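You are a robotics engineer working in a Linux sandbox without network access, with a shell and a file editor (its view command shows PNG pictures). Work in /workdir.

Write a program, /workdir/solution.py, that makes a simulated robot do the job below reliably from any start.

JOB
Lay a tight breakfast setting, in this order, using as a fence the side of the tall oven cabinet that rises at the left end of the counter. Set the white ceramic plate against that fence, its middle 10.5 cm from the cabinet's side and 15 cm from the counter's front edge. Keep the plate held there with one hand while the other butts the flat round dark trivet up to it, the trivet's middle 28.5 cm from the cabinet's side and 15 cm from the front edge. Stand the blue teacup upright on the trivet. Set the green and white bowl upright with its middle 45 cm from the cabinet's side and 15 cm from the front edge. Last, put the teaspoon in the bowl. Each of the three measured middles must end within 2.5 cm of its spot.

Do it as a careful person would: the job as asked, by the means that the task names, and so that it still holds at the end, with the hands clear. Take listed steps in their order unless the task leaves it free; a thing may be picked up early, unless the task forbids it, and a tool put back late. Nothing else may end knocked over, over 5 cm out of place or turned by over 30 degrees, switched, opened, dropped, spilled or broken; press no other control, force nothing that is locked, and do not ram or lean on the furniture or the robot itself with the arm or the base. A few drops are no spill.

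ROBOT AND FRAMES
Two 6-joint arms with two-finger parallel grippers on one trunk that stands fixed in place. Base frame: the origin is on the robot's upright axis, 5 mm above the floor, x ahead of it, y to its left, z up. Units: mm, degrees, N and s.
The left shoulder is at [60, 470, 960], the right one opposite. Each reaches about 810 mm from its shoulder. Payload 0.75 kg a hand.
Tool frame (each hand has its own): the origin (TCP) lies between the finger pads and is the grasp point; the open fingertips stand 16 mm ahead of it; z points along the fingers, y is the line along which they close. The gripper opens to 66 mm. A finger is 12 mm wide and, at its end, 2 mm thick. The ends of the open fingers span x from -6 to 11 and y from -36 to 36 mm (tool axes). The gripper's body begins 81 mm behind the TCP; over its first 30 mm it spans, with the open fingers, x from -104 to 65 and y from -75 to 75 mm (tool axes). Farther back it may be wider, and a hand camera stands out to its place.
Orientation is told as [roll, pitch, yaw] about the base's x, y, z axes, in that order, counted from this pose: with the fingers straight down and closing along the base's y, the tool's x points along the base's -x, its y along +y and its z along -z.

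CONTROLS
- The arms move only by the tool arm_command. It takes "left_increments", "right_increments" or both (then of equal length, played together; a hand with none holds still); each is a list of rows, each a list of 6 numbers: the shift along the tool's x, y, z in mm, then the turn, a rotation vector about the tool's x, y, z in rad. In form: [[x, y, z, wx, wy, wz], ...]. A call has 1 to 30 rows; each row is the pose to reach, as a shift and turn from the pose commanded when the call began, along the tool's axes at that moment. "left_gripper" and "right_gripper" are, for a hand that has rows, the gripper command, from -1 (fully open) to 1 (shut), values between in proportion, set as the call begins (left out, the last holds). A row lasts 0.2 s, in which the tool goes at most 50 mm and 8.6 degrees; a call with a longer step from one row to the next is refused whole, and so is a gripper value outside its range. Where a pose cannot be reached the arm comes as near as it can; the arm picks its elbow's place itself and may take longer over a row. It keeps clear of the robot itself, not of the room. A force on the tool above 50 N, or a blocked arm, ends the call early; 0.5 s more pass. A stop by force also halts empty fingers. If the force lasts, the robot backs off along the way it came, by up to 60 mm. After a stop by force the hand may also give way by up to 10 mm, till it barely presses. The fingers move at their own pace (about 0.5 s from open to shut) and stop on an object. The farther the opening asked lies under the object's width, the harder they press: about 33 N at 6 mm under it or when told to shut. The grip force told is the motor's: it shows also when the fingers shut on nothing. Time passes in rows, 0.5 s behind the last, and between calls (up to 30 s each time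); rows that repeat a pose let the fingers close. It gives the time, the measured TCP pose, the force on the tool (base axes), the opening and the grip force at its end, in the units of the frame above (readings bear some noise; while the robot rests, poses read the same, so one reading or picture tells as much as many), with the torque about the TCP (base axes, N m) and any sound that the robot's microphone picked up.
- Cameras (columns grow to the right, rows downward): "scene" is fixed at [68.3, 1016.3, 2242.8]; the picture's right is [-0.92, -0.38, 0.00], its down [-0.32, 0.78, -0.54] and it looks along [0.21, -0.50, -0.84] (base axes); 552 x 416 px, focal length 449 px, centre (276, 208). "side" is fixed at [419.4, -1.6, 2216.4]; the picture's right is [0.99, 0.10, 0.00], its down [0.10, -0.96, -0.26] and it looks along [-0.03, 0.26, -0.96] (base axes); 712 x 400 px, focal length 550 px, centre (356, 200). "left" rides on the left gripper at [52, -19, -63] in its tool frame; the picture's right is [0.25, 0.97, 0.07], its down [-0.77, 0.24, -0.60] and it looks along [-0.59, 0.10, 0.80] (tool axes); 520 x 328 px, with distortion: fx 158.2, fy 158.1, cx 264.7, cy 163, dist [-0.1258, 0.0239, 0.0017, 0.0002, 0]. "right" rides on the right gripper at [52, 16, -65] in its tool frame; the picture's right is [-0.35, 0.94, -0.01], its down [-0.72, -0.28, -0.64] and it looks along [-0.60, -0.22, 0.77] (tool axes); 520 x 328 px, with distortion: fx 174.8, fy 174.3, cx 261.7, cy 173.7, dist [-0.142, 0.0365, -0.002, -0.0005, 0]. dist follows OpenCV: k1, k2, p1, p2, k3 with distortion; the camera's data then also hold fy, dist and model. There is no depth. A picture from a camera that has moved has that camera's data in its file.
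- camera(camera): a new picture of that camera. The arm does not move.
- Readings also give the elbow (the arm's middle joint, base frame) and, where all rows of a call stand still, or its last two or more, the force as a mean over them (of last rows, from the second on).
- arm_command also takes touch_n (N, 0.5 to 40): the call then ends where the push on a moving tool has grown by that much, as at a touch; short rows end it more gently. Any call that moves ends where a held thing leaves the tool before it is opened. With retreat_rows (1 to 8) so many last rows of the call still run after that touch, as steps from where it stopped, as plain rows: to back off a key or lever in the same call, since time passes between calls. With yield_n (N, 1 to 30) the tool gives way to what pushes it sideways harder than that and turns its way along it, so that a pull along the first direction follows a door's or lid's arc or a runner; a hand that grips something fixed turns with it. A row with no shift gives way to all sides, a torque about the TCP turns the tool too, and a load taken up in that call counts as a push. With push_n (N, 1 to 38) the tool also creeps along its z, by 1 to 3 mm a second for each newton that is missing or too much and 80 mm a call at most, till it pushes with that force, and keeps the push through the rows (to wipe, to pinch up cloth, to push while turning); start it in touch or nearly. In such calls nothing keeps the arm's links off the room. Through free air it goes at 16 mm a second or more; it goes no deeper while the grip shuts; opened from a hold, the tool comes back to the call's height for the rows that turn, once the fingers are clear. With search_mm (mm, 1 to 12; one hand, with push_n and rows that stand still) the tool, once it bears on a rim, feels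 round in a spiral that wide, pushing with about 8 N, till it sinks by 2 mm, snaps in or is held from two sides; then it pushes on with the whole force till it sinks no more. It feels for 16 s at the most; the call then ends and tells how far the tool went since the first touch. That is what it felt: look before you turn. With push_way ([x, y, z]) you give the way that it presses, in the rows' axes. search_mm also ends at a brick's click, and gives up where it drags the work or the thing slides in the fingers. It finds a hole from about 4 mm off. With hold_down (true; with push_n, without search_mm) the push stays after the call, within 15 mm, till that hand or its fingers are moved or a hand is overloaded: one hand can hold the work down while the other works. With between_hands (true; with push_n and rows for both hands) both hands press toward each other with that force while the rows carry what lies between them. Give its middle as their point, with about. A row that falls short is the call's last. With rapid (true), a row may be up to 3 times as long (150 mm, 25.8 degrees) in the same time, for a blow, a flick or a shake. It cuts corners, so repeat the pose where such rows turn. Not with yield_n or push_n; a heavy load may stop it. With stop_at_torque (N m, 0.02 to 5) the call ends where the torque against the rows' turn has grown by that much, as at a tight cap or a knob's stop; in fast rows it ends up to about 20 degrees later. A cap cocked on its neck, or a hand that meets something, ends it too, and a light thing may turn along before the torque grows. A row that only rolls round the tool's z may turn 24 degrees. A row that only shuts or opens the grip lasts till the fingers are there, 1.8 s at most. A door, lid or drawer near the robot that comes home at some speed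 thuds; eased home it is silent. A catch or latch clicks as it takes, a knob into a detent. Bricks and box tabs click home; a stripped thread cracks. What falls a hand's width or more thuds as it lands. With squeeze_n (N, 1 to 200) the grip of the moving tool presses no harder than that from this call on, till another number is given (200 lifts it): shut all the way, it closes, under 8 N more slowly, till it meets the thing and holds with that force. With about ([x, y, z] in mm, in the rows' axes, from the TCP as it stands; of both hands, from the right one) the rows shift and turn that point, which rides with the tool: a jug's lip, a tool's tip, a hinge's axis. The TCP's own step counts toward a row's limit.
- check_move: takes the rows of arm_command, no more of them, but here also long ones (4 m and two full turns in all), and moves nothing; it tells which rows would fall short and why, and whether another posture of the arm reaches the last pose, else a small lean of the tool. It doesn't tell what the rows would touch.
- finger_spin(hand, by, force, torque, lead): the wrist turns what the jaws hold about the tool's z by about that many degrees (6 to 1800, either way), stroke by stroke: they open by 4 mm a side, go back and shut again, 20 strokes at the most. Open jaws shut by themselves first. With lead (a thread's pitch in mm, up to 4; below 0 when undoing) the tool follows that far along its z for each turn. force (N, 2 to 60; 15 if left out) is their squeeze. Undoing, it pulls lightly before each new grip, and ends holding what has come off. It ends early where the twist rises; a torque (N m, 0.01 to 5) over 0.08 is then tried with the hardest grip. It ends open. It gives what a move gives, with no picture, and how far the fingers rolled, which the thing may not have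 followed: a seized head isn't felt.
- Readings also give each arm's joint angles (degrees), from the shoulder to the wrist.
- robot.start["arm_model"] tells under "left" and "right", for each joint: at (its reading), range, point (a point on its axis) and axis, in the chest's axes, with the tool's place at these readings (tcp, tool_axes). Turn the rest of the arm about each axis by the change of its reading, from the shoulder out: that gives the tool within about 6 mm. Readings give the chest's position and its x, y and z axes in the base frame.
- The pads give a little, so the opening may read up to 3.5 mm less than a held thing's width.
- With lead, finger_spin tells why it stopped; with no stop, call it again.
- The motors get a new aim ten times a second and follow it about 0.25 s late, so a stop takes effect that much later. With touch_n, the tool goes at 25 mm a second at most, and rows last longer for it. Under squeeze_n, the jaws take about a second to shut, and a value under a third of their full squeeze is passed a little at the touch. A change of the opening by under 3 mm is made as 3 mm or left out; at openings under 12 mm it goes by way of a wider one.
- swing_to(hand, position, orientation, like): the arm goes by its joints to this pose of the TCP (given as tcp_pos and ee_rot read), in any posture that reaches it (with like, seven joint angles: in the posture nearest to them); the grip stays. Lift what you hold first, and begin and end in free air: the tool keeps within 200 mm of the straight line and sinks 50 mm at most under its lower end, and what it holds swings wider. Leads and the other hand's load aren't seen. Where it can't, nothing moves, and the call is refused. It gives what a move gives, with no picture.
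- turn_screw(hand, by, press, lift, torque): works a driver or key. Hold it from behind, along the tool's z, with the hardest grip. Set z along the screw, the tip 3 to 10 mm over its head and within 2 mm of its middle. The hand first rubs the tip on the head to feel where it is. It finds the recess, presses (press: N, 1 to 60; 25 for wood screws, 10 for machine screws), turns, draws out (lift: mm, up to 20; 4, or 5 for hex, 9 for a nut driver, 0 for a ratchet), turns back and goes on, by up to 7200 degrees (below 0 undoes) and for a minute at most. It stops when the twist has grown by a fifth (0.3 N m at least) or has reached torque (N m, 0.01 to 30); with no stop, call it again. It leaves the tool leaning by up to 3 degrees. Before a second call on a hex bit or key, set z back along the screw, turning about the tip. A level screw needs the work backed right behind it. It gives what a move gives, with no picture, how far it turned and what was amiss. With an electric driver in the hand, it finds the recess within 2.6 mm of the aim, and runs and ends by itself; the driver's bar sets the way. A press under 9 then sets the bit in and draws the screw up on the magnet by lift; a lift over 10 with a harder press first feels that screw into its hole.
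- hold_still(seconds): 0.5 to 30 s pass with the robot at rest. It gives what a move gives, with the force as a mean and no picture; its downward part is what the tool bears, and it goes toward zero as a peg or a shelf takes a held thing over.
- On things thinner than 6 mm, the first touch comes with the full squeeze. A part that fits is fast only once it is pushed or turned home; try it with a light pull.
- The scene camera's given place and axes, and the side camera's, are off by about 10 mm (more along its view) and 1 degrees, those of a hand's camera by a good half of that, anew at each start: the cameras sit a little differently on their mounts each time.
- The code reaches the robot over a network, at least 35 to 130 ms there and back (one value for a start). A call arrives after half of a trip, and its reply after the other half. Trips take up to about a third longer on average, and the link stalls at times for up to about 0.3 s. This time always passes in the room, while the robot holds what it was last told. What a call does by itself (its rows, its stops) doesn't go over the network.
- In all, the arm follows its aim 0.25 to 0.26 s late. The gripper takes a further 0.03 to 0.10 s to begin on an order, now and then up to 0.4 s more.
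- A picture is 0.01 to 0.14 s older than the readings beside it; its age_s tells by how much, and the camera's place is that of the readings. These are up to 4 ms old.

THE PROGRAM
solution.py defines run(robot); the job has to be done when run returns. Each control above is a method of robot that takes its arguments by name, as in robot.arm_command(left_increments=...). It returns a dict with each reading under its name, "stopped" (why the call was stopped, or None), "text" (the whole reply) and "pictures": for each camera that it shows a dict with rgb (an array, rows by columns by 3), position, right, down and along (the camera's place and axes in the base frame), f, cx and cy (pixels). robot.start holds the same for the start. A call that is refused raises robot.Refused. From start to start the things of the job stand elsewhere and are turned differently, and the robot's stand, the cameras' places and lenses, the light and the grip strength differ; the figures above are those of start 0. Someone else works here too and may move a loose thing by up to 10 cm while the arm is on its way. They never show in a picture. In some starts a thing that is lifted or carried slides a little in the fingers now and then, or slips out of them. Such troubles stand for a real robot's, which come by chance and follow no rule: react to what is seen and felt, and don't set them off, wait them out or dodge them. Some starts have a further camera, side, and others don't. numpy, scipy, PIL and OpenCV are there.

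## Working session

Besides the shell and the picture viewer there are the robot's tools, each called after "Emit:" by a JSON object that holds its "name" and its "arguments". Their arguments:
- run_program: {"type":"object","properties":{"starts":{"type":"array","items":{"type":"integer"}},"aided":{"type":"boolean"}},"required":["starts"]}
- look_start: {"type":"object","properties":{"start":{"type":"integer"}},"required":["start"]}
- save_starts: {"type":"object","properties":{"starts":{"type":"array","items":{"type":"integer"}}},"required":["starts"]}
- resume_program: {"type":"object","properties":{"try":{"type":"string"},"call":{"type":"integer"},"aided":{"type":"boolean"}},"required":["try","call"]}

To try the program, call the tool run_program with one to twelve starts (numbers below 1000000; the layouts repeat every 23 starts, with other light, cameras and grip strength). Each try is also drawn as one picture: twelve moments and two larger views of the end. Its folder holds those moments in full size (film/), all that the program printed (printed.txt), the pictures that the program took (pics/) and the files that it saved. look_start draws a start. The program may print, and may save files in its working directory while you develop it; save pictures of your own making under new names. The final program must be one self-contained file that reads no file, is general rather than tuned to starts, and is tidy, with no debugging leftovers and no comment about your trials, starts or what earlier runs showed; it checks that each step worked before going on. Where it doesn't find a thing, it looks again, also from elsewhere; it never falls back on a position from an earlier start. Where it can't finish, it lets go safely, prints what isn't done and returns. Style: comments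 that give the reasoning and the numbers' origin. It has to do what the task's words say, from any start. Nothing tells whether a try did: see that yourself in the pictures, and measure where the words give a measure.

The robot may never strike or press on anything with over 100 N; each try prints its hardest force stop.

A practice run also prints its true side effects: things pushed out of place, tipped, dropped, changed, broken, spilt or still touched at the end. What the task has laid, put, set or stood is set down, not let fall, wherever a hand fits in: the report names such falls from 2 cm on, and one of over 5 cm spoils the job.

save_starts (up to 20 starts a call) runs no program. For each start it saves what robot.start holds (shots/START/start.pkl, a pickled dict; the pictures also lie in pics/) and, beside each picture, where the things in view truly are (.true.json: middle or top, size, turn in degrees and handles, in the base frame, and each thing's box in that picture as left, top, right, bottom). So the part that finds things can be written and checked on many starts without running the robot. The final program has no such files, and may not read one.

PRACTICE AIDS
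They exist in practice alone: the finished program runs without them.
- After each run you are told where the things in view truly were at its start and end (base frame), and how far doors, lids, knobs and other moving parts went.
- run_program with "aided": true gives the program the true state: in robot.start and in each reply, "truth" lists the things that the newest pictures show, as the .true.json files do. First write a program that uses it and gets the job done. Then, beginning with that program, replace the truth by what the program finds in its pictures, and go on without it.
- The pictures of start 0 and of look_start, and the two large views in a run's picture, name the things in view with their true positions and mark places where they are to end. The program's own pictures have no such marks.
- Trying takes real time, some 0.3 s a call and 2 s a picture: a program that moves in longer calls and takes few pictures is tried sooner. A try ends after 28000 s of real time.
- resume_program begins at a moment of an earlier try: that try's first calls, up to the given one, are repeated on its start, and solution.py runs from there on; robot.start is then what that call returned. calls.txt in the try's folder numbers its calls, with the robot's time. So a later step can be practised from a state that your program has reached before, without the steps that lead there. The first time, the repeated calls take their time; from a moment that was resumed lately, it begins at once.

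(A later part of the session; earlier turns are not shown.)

Emit:
{"name": "run_program", "arguments": {"starts": [3,4,6,10,13,15,19,0], "aided": true}}

```text
start 3: the program ran to its end; ended at 407 s after 250 calls; force stops 0; side effects: none; picture: runs/033_start3/film.png
truly, at the start (base frame, mm): side plate middle [462.0, 35.0, 917.0], turned -95.0 degrees; back counter top [559.0, -13.0, 907.0], turned -95.0 degrees; round trivet middle [397.0, -148.0, 911.0], turned -95.0 degrees; teacup middle [624.0, -58.0, 938.0], turned 58.0 degrees; cereal bowl middle [351.0, -408.0, 941.0], turned 77.0 degrees; teaspoon middle [588.0, -182.0, 914.0], turned -130.0 degrees; microwave stop button middle [362.0, 562.0, 1233.0], slid to -0.0 (shut 0.0, open 2.0); microwave door middle [398.0, 828.0, 1300.0], turned to 0.0 degrees (shut 0.0, open 95.0); oven temperature dial middle [340.0, 471.0, 935.0], turned to 0.0 degrees (shut 0.0, open 280.0); lid middle [655.0, -375.0, 1032.0], turned -35.0 degrees
truly, at the end (base frame, mm): side plate middle [484.0, 239.0, 917.0], turned -96.0 degrees; back counter top [559.0, -13.0, 907.0], turned -95.0 degrees; round trivet middle [468.0, 57.0, 911.0], turned -94.0 degrees; teacup middle [474.0, 68.0, 948.0], turned 61.0 degrees; cereal bowl middle [446.0, -124.0, 941.0], turned 78.0 degrees; teaspoon middle [463.0, -99.0, 955.0], turned -124.0 degrees; oven temperature dial middle [340.0, 471.0, 935.0], turned to 0.0 degrees (shut 0.0, open 280.0)
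truly, parts that move: microwave stop button slides from 0 (shut) to 2 (open) mm: -0 at the start, -0 to -0 on the way, -0 at the end; microwave door turns from 0 (shut) to 95 (open) degrees: 0 at the start, 0 to 0 on the way, 0 at the end; oven temperature dial turns from 0 (shut) to 280 (open) degrees: 0 at the start, 0 to 0 on the way, 0 at the end; second back drawer slides from 0 (shut) to 380 (open) mm: 0 at the start, 0 to 0 on the way, 0 at the end; first back drawer slides from 0 (shut) to 380 (open) mm: 68.8 at the start, 68.8 to 68.8 on the way, 68.8 at the end; microwave timer dial turns from 0 (shut) to 300 (open) degrees: 0 at the start, 0 to 0 on the way, 0 at the end
The setting is laid.

start 4: the program ran to its end; ended at 410 s after 232 calls; force stops 0; side effects: none; picture: runs/033_start4/film.png
truly, at the start (base frame, mm): side plate middle [490.0, 63.0, 918.0], turned -84.0 degrees; back counter top [594.0, 34.0, 908.0], turned -84.0 degrees; round trivet middle [461.0, -129.0, 913.0], turned -84.0 degrees; teacup middle [611.0, -80.0, 939.0], turned -104.0 degrees; cereal bowl middle [477.0, -329.0, 940.0], turned -81.0 degrees; teaspoon middle [657.0, -257.0, 915.0], turned -158.0 degrees; oven temperature dial middle [288.0, 468.0, 936.0], turned to 0.0 degrees (shut 0.0, open 280.0)
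truly, at the end (base frame, mm): side plate middle [467.0, 263.0, 918.0], turned -85.0 degrees; back counter top [594.0, 34.0, 908.0], turned -84.0 degrees; round trivet middle [488.0, 89.0, 913.0], turned -86.0 degrees; teacup middle [491.0, 73.0, 949.0], turned -93.0 degrees; cereal bowl middle [513.0, -80.0, 940.0], turned -80.0 degrees; teaspoon middle [534.0, -65.0, 952.0], turned -144.0 degrees; oven temperature dial middle [288.0, 468.0, 936.0], turned to 0.0 degrees (shut 0.0, open 280.0)
truly, parts that move: oven temperature dial turns from 0 (shut) to 280 (open) degrees: 0 at the start, 0 to 0 on the way, 0 at the end; second back drawer slides from 0 (shut) to 380 (open) mm: 0 at the start, 0 to 0 on the way, 0 at the end; first back drawer slides from 0 (shut) to 380 (open) mm: 0 at the start, 0 to 0 on the way, 0 at the end; microwave timer dial turns from 0 (shut) to 300 (open) degrees: 0 at the start, 0 to 0 on the way, 0 at the end
The setting is laid.

start 6: the program ran to its end; ended at 456 s after 253 calls; force stops 0; side effects: none; picture: runs/033_start6/film.png
truly, at the start (base frame, mm): side plate middle [456.0, 185.0, 922.0], turned -96.0 degrees; back counter top [551.0, 135.0, 913.0], turned -96.0 degrees; round trivet middle [386.0, 4.0, 917.0], turned -96.0 degrees; teacup middle [601.0, -29.0, 943.0], turned 16.0 degrees; cereal bowl middle [331.0, -219.0, 945.0], turned -116.0 degrees; teaspoon middle [541.0, -116.0, 919.0], turned 152.0 degrees; lid middle [584.0, -270.0, 1030.0], turned -105.0 degrees; tissue box middle [339.0, -426.0, 993.0], turned -93.0 degrees; honey jar middle [584.0, -270.0, 973.0], turned -105.0 degrees
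truly, at the end (base frame, mm): side plate middle [479.0, 386.0, 922.0], turned -99.0 degrees; back counter top [551.0, 135.0, 913.0], turned -96.0 degrees; round trivet middle [463.0, 212.0, 917.0], turned -102.0 degrees; teacup middle [481.0, 195.0, 954.0], turned -1.0 degrees; cereal bowl middle [446.0, 37.0, 945.0], turned -115.0 degrees; teaspoon middle [476.0, 33.0, 958.0], turned -168.0 degrees; tissue box middle [339.0, -426.0, 993.0], turned -93.0 degrees; lid middle [584.0, -270.0, 1030.0], turned -105.0 degrees
truly, parts that move: second back drawer slides from 0 (shut) to 380 (open) mm: 0 at the start, 0 to 0 on the way, 0 at the end; first back drawer slides from 0 (shut) to 380 (open) mm: 0 at the start, 0 to 0 on the way, 0 at the end; oven temperature dial turns from 0 (shut) to 280 (open) degrees: 0 at the start, 0 to 0 on the way, 0 at the end
The setting is laid.

start 10: the program ran to its end; ended at 378 s after 241 calls; force stops 0; side effects: none; picture: runs/033_start10/film.png
truly, at the start (base frame, mm): side plate middle [458.0, 45.0, 903.0], turned -87.0 degrees; back counter top [558.0, 11.0, 893.0], turned -87.0 degrees; round trivet middle [418.0, -141.0, 897.0], turned -87.0 degrees; teacup middle [631.0, -1.0, 923.0], turned 82.0 degrees; cereal bowl middle [418.0, -328.0, 924.0], turned -62.0 degrees; teaspoon middle [598.0, -228.0, 899.0], turned 174.0 degrees; oven temperature dial middle [283.0, 455.0, 920.0], turned to 0.0 degrees (shut 0.0, open 280.0); tissue box middle [503.0, -543.0, 970.0], turned -101.0 degrees
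truly, at the end (base frame, mm): side plate middle [453.0, 247.0, 903.0], turned -86.0 degrees; back counter top [558.0, 11.0, 893.0], turned -87.0 degrees; round trivet middle [462.0, 70.0, 897.0], turned -89.0 degrees; teacup middle [465.0, 82.0, 933.0], turned 79.0 degrees; cereal bowl middle [474.0, -111.0, 924.0], turned -63.0 degrees; teaspoon middle [499.0, -107.0, 936.0], turned -155.0 degrees
truly, parts that move: oven temperature dial turns from 0 (shut) to 280 (open) degrees: 0 at the start, 0 to 0 on the way, 0 at the end; second back drawer slides from 0 (shut) to 373 (open) mm: 0 at the start, 0 to 0 on the way, 0 at the end; first back drawer slides from 0 (shut) to 373 (open) mm: 0 at the start, 0 to 0 on the way, 0 at the end
The setting is laid.

start 13: the program ran to its end; ended at 470 s after 294 calls; force stops 0; side effects: none; picture: runs/033_start13/film.png
truly, at the start (base frame, mm): side plate middle [507.0, 111.0, 927.0], turned -84.0 degrees; back counter top [611.0, 81.0, 917.0], turned -84.0 degrees; round trivet middle [475.0, -80.0, 922.0], turned -84.0 degrees; teacup middle [657.0, -63.0, 948.0], turned 4.0 degrees; cereal bowl middle [467.0, -275.0, 953.0], turned 93.0 degrees; teaspoon middle [597.0, -189.0, 924.0], turned -79.0 degrees; oven temperature dial middle [310.0, 519.0, 945.0], turned to 0.0 degrees (shut 0.0, open 280.0); tissue box middle [579.0, -459.0, 976.0], turned -44.0 degrees
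truly, at the end (base frame, mm): side plate middle [489.0, 314.0, 927.0], turned -87.0 degrees; back counter top [611.0, 81.0, 917.0], turned -84.0 degrees; round trivet middle [506.0, 137.0, 922.0], turned -87.0 degrees; teacup middle [527.0, 146.0, 958.0], turned 8.0 degrees; cereal bowl middle [520.0, -39.0, 953.0], turned 93.0 degrees; teaspoon middle [513.0, -13.0, 966.0], turned -77.0 degrees; oven temperature dial middle [310.0, 519.0, 945.0], turned to 0.0 degrees (shut 0.0, open 280.0)
truly, parts that move: oven temperature dial turns from 0 (shut) to 280 (open) degrees: 0 at the start, 0 to 0 on the way, 0 at the end; second back drawer slides from 0 (shut) to 380 (open) mm: 0 at the start, 0 to 0 on the way, 0 at the end; first back drawer slides from 0 (shut) to 380 (open) mm: 0 at the start, 0 to 0 on the way, 0 at the end; microwave timer dial turns from 0 (shut) to 300 (open) degrees: 0 at the start, 0 to 0 on the way, 0 at the end
Setback: the plate is no longer seen where it was.
The setting is laid.

start 15: the program ran to its end; ended at 521 s after 299 calls; force stops 0; side effects: none; picture: runs/033_start15/film.png
truly, at the start (base frame, mm): side plate middle [488.0, 36.0, 915.0], turned -86.0 degrees; back counter top [590.0, 3.0, 905.0], turned -86.0 degrees; round trivet middle [451.0, -154.0, 910.0], turned -86.0 degrees; teacup middle [665.0, -52.0, 936.0], turned 71.0 degrees; cereal bowl middle [441.0, -348.0, 939.0], turned 81.0 degrees; teaspoon middle [681.0, -201.0, 912.0], turned 140.0 degrees; oven temperature dial middle [300.0, 448.0, 933.0], turned to 0.0 degrees (shut 0.0, open 280.0); microwave timer dial middle [301.0, 512.0, 1306.0], turned to 0.0 degrees (shut 0.0, open 300.0); microwave door middle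 [303.0, 810.0, 1299.0], turned to 0.0 degrees (shut 0.0, open 95.0); oven light button middle [264.0, 1054.0, 919.0], slid to -0.0 (shut 0.0, open 2.0); lid middle [688.0, -368.0, 1016.0], turned -62.0 degrees
truly, at the end (base frame, mm): side plate middle [469.0, 238.0, 915.0], turned -83.0 degrees; back counter top [590.0, 3.0, 905.0], turned -86.0 degrees; round trivet middle [488.0, 68.0, 910.0], turned -94.0 degrees; teacup middle [486.0, 80.0, 946.0], turned 84.0 degrees; cereal bowl middle [497.0, -108.0, 939.0], turned 78.0 degrees; teaspoon middle [510.0, -129.0, 951.0], turned 122.0 degrees; oven temperature dial middle [300.0, 448.0, 933.0], turned to 0.0 degrees (shut 0.0, open 280.0); microwave timer dial middle [301.0, 512.0, 1306.0], turned to 0.0 degrees (shut 0.0, open 300.0)
truly, parts that move: oven temperature dial turns from 0 (shut) to 280 (open) degrees: 0 at the start, 0 to 0 on the way, 0 at the end; microwave timer dial turns from 0 (shut) to 300 (open) degrees: 0 at the start, 0 to 0 on the way, 0 at the end; microwave door turns from 0 (shut) to 95 (open) degrees: 0 at the start, 0 to 0 on the way, 0 at the end; oven light button slides from 0 (shut) to 2 (open) mm: -0 at the start, -0 to -0 on the way, -0 at the end; second back drawer slides from 0 (shut) to 380 (open) mm: 0 at the start, 0 to 0 on the way, 0 at the end; first back drawer slides from 0 (shut) to 380 (open) mm: 63.9 at the start, 63.9 to 63.9 on the way, 63.9 at the end
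Setback: the trivet has not come along with the fingers.
Setback: the trivet has not come along with the fingers.
Setback: the trivet has not come along with the fingers.
Setback: the trivet has not come along with the fingers.
The setting is laid.

start 19: the program ran to its end; ended at 478 s after 272 calls; force stops 0; side effects: none; picture: runs/033_start19/film.png
truly, at the start (base frame, mm): side plate middle [463.0, 94.0, 934.0], turned -89.0 degrees; back counter top [563.0, 55.0, 924.0], turned -89.0 degrees; round trivet middle [426.0, -142.0, 928.0], turned 177.0 degrees; teacup middle [600.0, -84.0, 955.0], turned 173.0 degrees; cereal bowl middle [426.0, -364.0, 959.0], turned -22.0 degrees; teaspoon middle [622.0, -225.0, 931.0], turned 29.0 degrees; microwave stop button middle [314.0, 610.0, 1250.0], slid to -0.0 (shut 0.0, open 2.0); microwave timer dial middle [305.0, 580.0, 1325.0], turned to 0.0 degrees (shut 0.0, open 300.0); oven temperature dial middle [300.0, 516.0, 952.0], turned to 0.0 degrees (shut 0.0, open 280.0); microwave door middle [325.0, 877.0, 1318.0], turned to 0.0 degrees (shut 0.0, open 95.0); lid middle [635.0, -309.0, 1049.0], turned -125.0 degrees; honey jar middle [635.0, -309.0, 988.0], turned -125.0 degrees; tissue box middle [470.0, -527.0, 1000.0], turned -71.0 degrees
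truly, at the end (base frame, mm): side plate middle [465.0, 297.0, 934.0], turned -93.0 degrees; back counter top [563.0, 55.0, 924.0], turned -89.0 degrees; round trivet middle [468.0, 117.0, 928.0], turned -179.0 degrees; teacup middle [454.0, 107.0, 965.0], turned -157.0 degrees; cereal bowl middle [460.0, -57.0, 959.0], turned -21.0 degrees; teaspoon middle [439.0, -73.0, 971.0], turned 43.0 degrees; oven temperature dial middle [300.0, 516.0, 952.0], turned to 0.0 degrees (shut 0.0, open 280.0); microwave timer dial middle [305.0, 580.0, 1325.0], turned to 0.0 degrees (shut 0.0, open 300.0); tissue box middle [470.0, -527.0, 1000.0], turned -71.0 degrees
truly, parts that move: microwave stop button slides from 0 (shut) to 2 (open) mm: -0 at the start, -0 to -0 on the way, -0 at the end; microwave timer dial turns from 0 (shut) to 300 (open) degrees: 0 at the start, 0 to 0 on the way, 0 at the end; oven temperature dial turns from 0 (shut) to 280 (open) degrees: 0 at the start, 0 to 0 on the way, 0 at the end; microwave door turns from 0 (shut) to 95 (open) degrees: 0 at the start, 0 to 0 on the way, 0 at the end; second back drawer slides from 0 (shut) to 380 (open) mm: 0 at the start, 0 to 0 on the way, 0 at the end; first back drawer slides from 0 (shut) to 380 (open) mm: 0 at the start, 0 to 0 on the way, 0 at the end
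The setting is laid.

start 0: the program ran to its end; ended at 341 s after 199 calls; force stops 0; side effects: none; picture: runs/033_start0/film.png
truly, at the start (base frame, mm): side plate middle [413.0, 532.0, 935.0], turned -84.0 degrees; back counter top [519.0, 502.0, 925.0], turned -84.0 degrees; round trivet middle [382.0, 337.0, 930.0], turned -84.0 degrees; teacup middle [571.0, 361.0, 957.0], turned 78.0 degrees; cereal bowl middle [404.0, 121.0, 958.0], turned 117.0 degrees; teaspoon middle [616.0, 255.0, 932.0], turned 39.0 degrees; tissue box middle [457.0, -118.0, 985.0], turned -86.0 degrees
truly, at the end (base frame, mm): side plate middle [392.0, 702.0, 935.0], turned -94.0 degrees; back counter top [519.0, 502.0, 925.0], turned -84.0 degrees; round trivet middle [382.0, 337.0, 930.0], turned -84.0 degrees; teacup middle [571.0, 361.0, 957.0], turned 78.0 degrees; cereal bowl middle [404.0, 121.0, 958.0], turned 117.0 degrees; teaspoon middle [616.0, 255.0, 932.0], turned 39.0 degrees; tissue box middle [457.0, -118.0, 985.0], turned -86.0 degrees
truly, parts that move: second back drawer slides from 0 (shut) to 387 (open) mm: 76.9 at the start, 76.9 to 76.9 on the way, 76.9 at the end; first back drawer slides from 0 (shut) to 387 (open) mm: 27.3 at the start, 27.3 to 27.3 on the way, 27.3 at the end; oven temperature dial turns from 0 (shut) to 280 (open) degrees: 0 at the start, 0 to 0 on the way, 0 at the end
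Setback: the plate is nowhere to be seen.
Setback: the plate is nowhere to be seen.
Setback: the plate is nowhere to be seen.
Setback: the plate is nowhere to be seen.
Giving up: the plate is nowhere to be seen.
Not done: putting the plate in its place; putting the trivet in its place; putting the cup in its place; putting the bowl in its place; putting the spoon in its place.
```

```bash
cd /workdir; sh dev/sum.sh 033; wc -l dev/p*.py dev/log_tail.py; cat dev/sum.sh dev/ctx.sh dev/mk.sh
```

```text
== 033_start0
      1 noside
      4 Setback: the plate is nowhere to be seen.
      1 Giving up: the plate is nowhere to be seen.
      1 Not done: putting the plate in its place; putting the trivet in its place; putting the cup in its place;
82.008465156|plate [134. 149.] z[ 0. 21.] tilt 0|trivet [496. 101.] z[-1. 11.] tilt 0|cup [504. 288.] z[ 0. 63.] tilt 0|bowl [713. 100.] z[ 0. 65.] tilt 0|spoon [602. 325.] z[ 0. 14.] tilt 0|
== 033_start10
      1 The setting is laid.
61.311537791|plate [ 93. 153.] z[ 0. 19.] tilt 0|trivet [270. 153.] z[-2. 10.] tilt 0|cup [271. 154.] z[10. 71.] tilt 0|bowl [452. 156.] z[ 0. 63.] tilt 0|spoon [449. 181.] z[ 2. 84.] tilt 34|
== 033_start13
      1 Setback: the plate is no longer seen where it was.
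      1 The setting is laid.
71.13315910600001|plate [ 96. 153.] z[ 0. 20.] tilt 0|trivet [273. 151.] z[-1. 11.] tilt 0|cup [267. 160.] z[10. 72.] tilt 0|bowl [450. 147.] z[ 0. 72.] tilt 0|spoon [423. 143.] z[ 0. 98.] tilt 35|
== 033_start15
      1 noside
      4 Setback: the trivet has not come along with the fingers.
      1 The setting is laid.
66.330789467|plate [ 97. 146.] z[ 0. 20.] tilt 0|trivet [268. 153.] z[-1. 11.] tilt 0|cup [269. 149.] z[10. 72.] tilt 0|bowl [444. 149.] z[ 0. 67.] tilt 0|spoon [466. 161.] z[ 2. 89.] tilt 33|
== 033_start19
      1 noside
      1 The setting is laid.
68.977009574|plate [ 96. 156.] z[ 0. 20.] tilt 0|trivet [276. 156.] z[-2. 10.] tilt 0|cup [281. 154.] z[10. 72.] tilt 0|bowl [450. 145.] z[ 0. 70.] tilt 0|spoon [466. 124.] z[ 2. 93.] tilt 33|
== 033_start3
      1 The setting is laid.
64.170406896|plate [ 95. 153.] z[ 0. 20.] tilt 0|trivet [278. 153.] z[-2. 10.] tilt 0|cup [279. 153.] z[10. 72.] tilt 0|bowl [460. 147.] z[ 0. 69.] tilt 0|spoon [434. 162.] z[ 0. 95.] tilt 35|
== 033_start4
      1 noside
      1 The setting is laid.
56.661513206|plate [ 99. 148.] z[ 0. 20.] tilt 0|trivet [274. 150.] z[-1. 11.] tilt 0|cup [278. 154.] z[10. 72.] tilt 0|bowl [445. 158.] z[ 0. 64.] tilt 0|spoon [432. 180.] z[ 2. 87.] tilt 34|
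== 033_start6
      1 noside
      1 The setting is laid.
66.32588817|plate [ 98. 152.] z[-1. 19.] tilt 0|trivet [273. 154.] z[-2. 10.] tilt 0|cup [289. 161.] z[ 9. 72.] tilt 0|bowl [448. 156.] z[-1. 64.] tilt 0|spoon [449. 186.] z[-2. 91.] tilt 39|
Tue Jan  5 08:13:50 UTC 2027
   81 dev/p0_head.py
  317 dev/p1_view.py
  248 dev/p2_find.py
  174 dev/p3_arm.py
   87 dev/p4_plan.py
  256 dev/p5_scene.py
  373 dev/p6_job.py
   68 dev/log_tail.py
 1604 total
cd /workdir/runs; for d in $1_*; do echo "== $d"; grep -h "PRINT\|Error" $d/log.txt | cut -c7-110 | uniq -c; tail -6 $d/log.txt | sed 's/TRUE//; s/ yaw.*//' | tr -s ' ' | tr '\n' '|'; echo; done; date
grep -v "locate\|  plan\|!!" /workdir/runs/$1/log.txt | grep -B${3:-7} -A${4:-0} "$2" | sed 's/ J \[.*\] o/ o/; s/ sag .*//; s/array//g' | tr -s ' ' | cut -c1-150
cd /workdir/dev; cat p[0-9]_*.py log_tail.py > ../solution.py; [ -n "$1" ] && echo "NOSIDE=1" >> ../solution.py; python3 -m py_compile ../solution.py
```

```bash
cd /workdir/dev; cat p0_head.py p1_view.py
```

```text
import itertools
from dataclasses import dataclass, replace

import cv2
import numpy as np
from scipy import ndimage
from scipy.optimize import least_squares
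from scipy.spatial.distance import cdist
from scipy.spatial.transform import Rotation

DEBUG = {}
UP = np.array([0.0, 0.0, 1.0])
FINGERS_DOWN = np.diag([-1.0, 1.0, -1.0])  # tool axes at roll = pitch = yaw = 0


class Setback(Exception):
    """An attempt went wrong, but another may succeed."""


class Trouble(Exception):
    """The job can't be finished."""


def unit(v):
    return np.asarray(v, float) / np.linalg.norm(v)


def heading(degrees):
    return np.array([np.cos(np.radians(degrees)), np.sin(np.radians(degrees)), 0.0])


def azimuth(v):
    return float(np.degrees(np.arctan2(v[1], v[0])))


def turn(axis, degrees):
    return Rotation.from_rotvec(unit(axis) * np.radians(degrees)).as_matrix()


def flat(v):
    return np.array([v[0], v[1], 0.0])


def apart(a, b):
    return float(np.hypot(a[0] - b[0], a[1] - b[1]))


def pose(position, axes):
    matrix = np.eye(4)
    matrix[:3, :3], matrix[:3, 3] = axes, position
    return matrix


def shifted(matrix, by):
    return pose(matrix[:3, 3] + by, matrix[:3, :3])


def nudged(matrix, step):
    """The pose shifted by step[:3] (mm) and turned on the spot by step[3:] (degrees)."""
    spin = Rotation.from_rotvec(np.radians(step[3:])).as_matrix()
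    return pose(matrix[:3, 3] + step[:3], spin @ matrix[:3, :3])


def difference(a, b):
    """The step that nudges pose b onto pose a."""
    spin = Rotation.from_matrix(a[:3, :3] @ b[:3, :3].T).as_rotvec()
    return np.r_[a[:3, 3] - b[:3, 3], np.degrees(spin)]


def apply(matrix, points):
    return np.asarray(points) @ matrix[:3, :3].T + matrix[:3, 3]


def blur(image, sigma):
    return cv2.GaussianBlur(image, (0, 0), sigma)


def disc(radius):
    return cv2.getStructuringElement(cv2.MORPH_ELLIPSE, (2 * int(radius) + 1,) * 2)


def crest(three):
    """Where the parabola through three neighbouring values is highest, from the middle one."""
    return np.clip((three[0] - three[2]) / (2 * (three[0] - 2 * three[1] + three[2]) - 1e-9), -1, 1)


class Grid:
    """A level raster in the base frame: rows run along x, columns along y."""

    def __init__(self, low, high, cell):
        self.low, self.cell = np.array(low[:2], float), cell
        self.x, self.y = np.meshgrid(np.arange(low[0], high[0] + cell / 2, cell),
                                     np.arange(low[1], high[1] + cell / 2, cell), indexing="ij")
        self.shape = self.x.shape

    @classmethod
    def around(cls, middle, half, cell):
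        return cls(np.asarray(middle) - half, np.asarray(middle) + half, cell)

    def points(self, z):
        return np.dstack([self.x, self.y, np.full(self.shape, z)])

    def distances(self, point):
        return np.hypot(self.x - point[0], self.y - point[1])

    def place(self, index):
        return self.low + self.cell * np.asarray(index, float)

    def peak(self, image):
        """An image's highest value, and its place to a fraction of a cell."""
        i, j = np.add(np.unravel_index(image[1:-1, 1:-1].argmax(), np.subtract(self.shape, 2)), 1)
        return float(image[i, j]), self.place((i + crest(image[i - 1:i + 2, j]), j + crest(image[i, j - 1:j + 2])))

    def sample(self, image, points):
        index = (np.asarray(points)[..., :2] - self.low) / self.cell
        return ndimage.map_coordinates(image, np.moveaxis(index, -1, 0), order=1, mode="nearest")


# All that lies ahead of the robot and within either arm's reach.
AHEAD = Grid((120, -900), (1000, 1100), 2.0)


# The corners of the open fingertips that a hand's camera sees farthest out (tool axes).
TIP_CORNERS = np.array([[6.0, -34.0, 16.0], [6.0, 34.0, 16.0]])


class View:
    """One picture with its lens and pose.

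    given is the pose that was told for what carries the camera (the tool, or a fixed camera
    itself), mount the camera's pose on it, and error the step from given to the truth.
    """

    def __init__(self, name, picture, tool=None, shut=False):
        self.name, self.on_hand, self.shut = name, tool is not None, shut
        self.rgb = np.asarray(picture["rgb"], np.float32)
        self.focal = np.array([picture["f"], picture.get("fy", picture["f"])])
        self.centre = np.array([picture["cx"], picture["cy"]]) - 0.5  # pixel middles at integers
        self.dist = np.array(picture.get("dist", np.zeros(5)), float)
        axes = np.column_stack([picture["right"], picture["down"], picture["along"]])
        self.pose = pose(picture["position"], Rotation.from_matrix(axes).as_matrix())
        self.given = tool if self.on_hand else self.pose
        self.mount = np.linalg.inv(self.given) @ self.pose
        self.error = np.zeros(6)
        self.white = np.log(np.percentile(self.rgb, 75, axis=(0, 1)) + 12)  # until the counter is known
        # The usual size of that error (mm and degrees), from the robot's description.
        self.doubt = np.repeat([4.0, 2.5] if self.on_hand else [10.0, 0.7], 3)

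    def pose_with(self, error):
        return nudged(self.given, error) @ self.mount

    def correct(self, error):
        self.error, self.pose = error, self.pose_with(error)

    def project(self, points):
        """Pixels of base-frame points, and which of them fall in the picture."""
        local = (points - self.pose[:3, 3]) @ self.pose[:3, :3]
        depth = np.maximum(local[..., 2], 1.0)
        x, y = local[..., 0] / depth, local[..., 1] / depth
        k1, k2, p1, p2, k3 = self.dist
        r2 = x * x + y * y
        gain = 1 + r2 * (k1 + r2 * (k2 + r2 * k3))
        pixels = np.stack([x * gain + 2 * p1 * x * y + p2 * (r2 + 2 * x * x),
                           y * gain + 2 * p2 * x * y + p1 * (r2 + 2 * y * y)], -1)
        pixels = pixels * self.focal + self.centre
        # Far off the axis the lens polynomial folds back into the picture.
        seen = (r2 < 6) & (1 + r2 * (3 * k1 + 5 * k2 * r2) > 0.2) & (local[..., 2] > 1)
        rows, columns = self.rgb.shape[:2]
        seen &= (pixels[..., 0] >= 0) & (pixels[..., 0] <= columns - 1)
        seen &= (pixels[..., 1] >= 0) & (pixels[..., 1] <= rows - 1)
        if self.shut:  # the fingers form a wedge, whose dark outline could pass for the trivet's
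            eye, ways = self.mount[:3, 3], local @ self.mount[:3, :3].T
            beside = eye + ways * (TIP_CORNERS[0, 0] - eye[0]) / np.minimum(ways[..., :1], -1e-3)
            seen &= np.abs(beside[..., 1]) > TIP_CORNERS[0, 2] + 2 - beside[..., 2]
        return pixels, seen

    def colours(self, points):
        """Log colours at a 2-D array of points; logs make contrast independent of the light."""
        pixels, seen = self.project(points)
        pixels = np.clip(pixels, -1, 4000).astype(np.float32)
        rgb = cv2.remap(self.rgb, pixels, None, cv2.INTER_CUBIC, borderMode=cv2.BORDER_REPLICATE)
        return np.log(np.maximum(rgb, 0) + 12), seen  # the offset quiets the grain in black

    def rays(self, points):
        """Unit directions to base-frame points, in the camera's own axes."""
        local = (points - self.pose[:3, 3]) @ self.pose[:3, :3]
        return local / np.linalg.norm(local, axis=-1, keepdims=True)

    def grain(self, points):
        """Roughly how many mm of a level surface one pixel covers at these points."""
        offset = points - self.pose[:3, 3]
        depth = np.maximum(offset @ self.pose[:3, 2], 1.0)
        slant = np.linalg.norm(offset, axis=-1) / np.maximum(-offset[..., 2], 1.0)
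        return depth * slant / self.focal[0]


def sight_fingertips(view, light):
    """The camera's shift (tool axes) that puts the ends of the two black shapes on the fingertips."""
    z, y = np.meshgrid(np.arange(-25, 65, 0.25), np.arange(-70, 70, 0.25), indexing="ij")
    plane = np.dstack([np.full(z.shape, TIP_CORNERS[0, 0]), y, z])
    pixels = view.project(apply(view.given, plane))[0].astype(np.float32)
    light = cv2.remap(light, pixels, None, cv2.INTER_LINEAR, borderValue=1)
    near_black = cv2.dilate((light < 0.36).astype(np.uint8), disc(8)) > 0  # shadows are only grey
    labels, _ = ndimage.label(near_black & (light < 0.55))
    fingers = sorted(set(labels[0]) - {0}, key=lambda label: -np.sum(labels[0] == label))[:2]
    if len(fingers) < 2 or np.isin(labels[-1], fingers).any():
        return None
    tips = [plane[(labels == f) & (z > z[labels == f].max() - 1)].mean(0) for f in fingers]
    camera = view.mount[:3, 3]
    rays = np.array([unit(tip - camera) for tip in sorted(tips, key=lambda tip: tip[1])])
    fit = least_squares(lambda error: np.cross(TIP_CORNERS - camera - error, rays).ravel(), np.zeros(3))
    return fit.x if np.abs(fit.fun).max() < 0.8 and np.linalg.norm(fit.x) < 35 else None


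def mount_error(views):
    """How far (tool axes) a hand's camera sits from its given place; None if it can't be told yet.

    The views show the open fingers, which are black in all of them. Something dark behind a finger
    makes it look longer, so the answer has to stand also without each pixel's lightest view.
    """
    lights = np.sort([view.rgb.max(2) / np.percentile(view.rgb.max(2), 80) for view in views], axis=0)
    errors = [sight_fingertips(views[-1], light) for light in lights[-2:]]
    errors = [error for error in errors if error is not None]
    return errors[1] if len(errors) == 2 and np.linalg.norm(errors[0] - errors[1]) < 2 else None


def on_level(camera, rays, z):
    """Where rays (in the axes of a camera pose) meet the height z."""
    ways = rays @ camera[:3, :3].T
    return camera[:3, 3] + ways * ((z - camera[2, 3]) / np.minimum(ways[..., 2:], -1e-3))


def speckles(view, z):
    """The counter's dark specks as this view shows them on AHEAD, and a weight for each cell.

    The smaller curvature of the brightness answers to spots, but not to edges or shadows.
    """
    points = AHEAD.points(z)
    colours, seen = view.colours(points)
    grey = blur(colours.mean(2), 2.0)
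    a, b, c = (cv2.Sobel(grey, -1, *order) / 4 for order in ((2, 0), (1, 1), (0, 2)))
    spots = (a + c) / 2 - np.hypot((a - c) / 2, b)
    grain = view.grain(points)
    seen &= grain < 7  # the specks are 3 to 10 mm across
    if seen.any():
        seen &= grey > np.percentile(grey[seen], 90) - 0.8  # not the black robot or the trivet
    seen = cv2.erode(seen.astype(np.float32), disc(4))
    spots = np.clip(spots, -0.0012, 0.0075)  # so that no single strong spot decides a match
    spots -= blur(spots * seen, 8) / np.maximum(blur(seen, 8), 1e-3)
    return 100 * spots * seen, (seen / np.maximum(grain, 1.5) ** 2).astype(np.float32)


def match_patches(new, known, search, half=17):
    """Cells of two speckle images that show the same patch of counter: two arrays of indices."""
    (image, weight), (reference, known_weight) = new, known
    size = 2 * half + 1
    filled = cv2.blur(((weight > 0) & (known_weight > 0)).astype(np.float32), (size, size))
    rim = half + search
    filled[:rim] = filled[-rim:] = filled[:, :rim] = filled[:, -rim:] = 0
    stride = int(np.clip(np.sqrt((filled > 0.6).sum() / 300), 6, half))
    here, there = [], []
    for i, j in np.argwhere(filled[::stride, ::stride] > 0.6) * stride:
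        patch = image[i - half:i + half + 1, j - half:j + half + 1]
        window = reference[i - rim:i + rim + 1, j - rim:j + rim + 1]
        score = cv2.matchTemplate(window, patch, cv2.TM_CCOEFF_NORMED)
        a, b = np.unravel_index(score.argmax(), score.shape)
        if 0.42 < score[a, b] and 0 < a < 2 * search and 0 < b < 2 * search:
            here.append((i, j))
            there.append((i + a - search + crest(score[a - 1:a + 2, b]),
                          j + b - search + crest(score[a, b - 1:b + 2])))
    return np.reshape(here, (-1, 2)).astype(float), np.reshape(there, (-1, 2))


class SpeckleMap:
    """The counter's speckle pattern, gathered from this start's pictures.

    Matching a picture to it gives the camera's true pose over the counter, and so the hand's.
    """

    def __init__(self, z):
        self.z = z
        self.bare, self.witnesses = np.zeros(AHEAD.shape, bool), []
        self.clear()

    def clear(self):
        self.total, self.weight = np.zeros((2, *AHEAD.shape), np.float32)

    def add(self, view):
        image, weight = speckles(view, self.z)
        self.total += image * weight
        self.weight += weight

    def confirm(self, view):
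        """Mark as bare where this view and one from elsewhere show the same specks."""
        image, _ = speckles(view, self.z)
        strength, eye = np.sqrt(blur(image * image, 6) + 0.003), view.pose[:3, 3]
        for other, other_strength, other_eye in self.witnesses:
            if np.linalg.norm(eye - other_eye) > 60:
                self.bare |= blur(image * other, 6) > 0.5 * strength * other_strength
        self.witnesses.append((image, strength, eye))

    def lift(self, index):
        return np.c_[AHEAD.place(index), np.full(len(index), self.z)]

    def align(self, view, guess, search):
        """One round of matching and pose fitting; gives the number of patches that agree."""
        known = self.total / np.maximum(self.weight, 1e-6), self.weight
        here, there = match_patches(speckles(view, self.z), known, search)
        if len(here) < 10:
            return 0
        _, agree = cv2.findHomography(here, there, cv2.RANSAC, 2.0 if search > 8 else 1.0)
        agree = agree.ravel() > 0
        if agree.sum() < 10:
            return 0
        rays, targets = view.rays(self.lift(here[agree])), self.lift(there[agree])
        weight = 1 / np.maximum(view.grain(targets), 1.0)[:, None]

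        def misfit(error):
            miss = on_level(view.pose_with(error), rays, self.z) - targets
            return np.r_[(miss[:, :2] * weight).ravel(), (error - guess) / view.doubt]

        fit = least_squares(misfit, view.error, loss="soft_l1")
        view.correct(fit.x)
        view.white = np.median(view.colours(targets[None])[0][0], axis=0)
        return int((np.hypot(*fit.fun[:-6].reshape(-1, 2).T) < 1.5).sum())

    def locate(self, view):
        """Correct the view's pose; gives the number of patches that agree, 0 if they are too few."""
        guess, best = view.error, (0, view.error)
        for yaw in (0, 5, -5):  # patches only match while they are turned by a few degrees
            view.correct(guess + [0, 0, 0, 0, 0, yaw])
            count = self.align(view, guess, 28) and self.align(view, guess, 8) and self.align(view, guess, 3)
            if count > best[0] and (count >= 50 or np.all(np.abs(view.error - guess) < 5 * view.doubt)):
                best = count, view.error
            if best[0] >= 50:
                break
        count, error = best if best[0] >= 25 else (0, guess)
        view.correct(error)
        return count

    def adjust(self, views):
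        """Fit all poses and the counter's height together, so that their errors average out."""
        images = [speckles(view, self.z) for view in views]
        pairs = []
        for a, b in itertools.combinations(range(len(views)), 2):
            here, there = (self.lift(index) for index in match_patches(images[a], images[b], 3))
            if len(here) >= 10:
                grain = np.hypot(views[a].grain(here), views[b].grain(there))[:, None]
                pairs.append((a, b, views[a].rays(here), views[b].rays(there), grain))
        if not pairs:
            return
        doubts = np.array([view.doubt for view in views])
        # One arm's error is much the same in all its views, so their spacing gives a good scale.
        alike = 0.85 * np.array([[a.name == b.name for a in views] for b in views]) + 0.15 * np.eye(len(views))
        unlikeliness = np.linalg.inv(np.linalg.cholesky(alike))
        mean_height = np.mean([view.pose[2, 3] for view in views]) - self.z

        def misfit(x):
            errors, z = x[:-1].reshape(-1, 6), x[-1]
            poses = [view.pose_with(error) for view, error in zip(views, errors)]
            # Dividing by the scale keeps the fit from shrinking the scene to shrink its misses.
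            scale = (np.mean([p[2, 3] for p in poses]) - z) / mean_height
            miss = np.concatenate([(on_level(poses[a], ra, z) - on_level(poses[b], rb, z))[:, :2] / grain
                                   for a, b, ra, rb, grain in pairs]).ravel() * 2 / scale
            return np.r_[miss / (1 + miss * miss) ** 0.35, (unlikeliness @ (errors / doubts)).ravel()]

        start = np.r_[np.ravel([view.error for view in views]), self.z]
        x = least_squares(misfit, start, x_scale="jac", max_nfev=40).x
        self.z = x[-1]
        self.clear()
        for view, error in zip(views, x[:-1].reshape(-1, 6)):
            view.correct(error)
            self.add(view)


def spot_trivet(view, z):
    """The trivet in one uncorrected view, as (score, place): a dark disc with light all round."""
    grid = Grid((150, -800), (850, 900), 4.0)
    colours, seen = view.colours(grid.points(z + 10))
    grey = np.where(seen, blur(colours.mean(2), 0.8), np.nan)
    pad = 32
    padded = np.pad(grey, pad, constant_values=np.nan)

    def at(radius, degrees):
        i, j = np.round(heading(degrees)[:2] * radius / grid.cell).astype(int) + pad
        return padded[i:i + grid.shape[0], j:j + grid.shape[1]]

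    best = (0.0, np.zeros(3))
    for radius in (66, 75, 84):  # the height is only guessed, so the size is too
        votes = [np.clip((at(radius + 13, a) - np.fmax(at(radius - 13, a), at(radius / 3, a))) / 0.6, -0.5, 1)
                 for a in range(0, 360, 15)]
        score = blur(np.nan_to_num(votes).mean(0), 1.0)
        index = np.unravel_index(score.argmax(), grid.shape)
        if score[index] > best[0]:
            best = float(score[index]), np.r_[grid.place(index), z]
    return best
```

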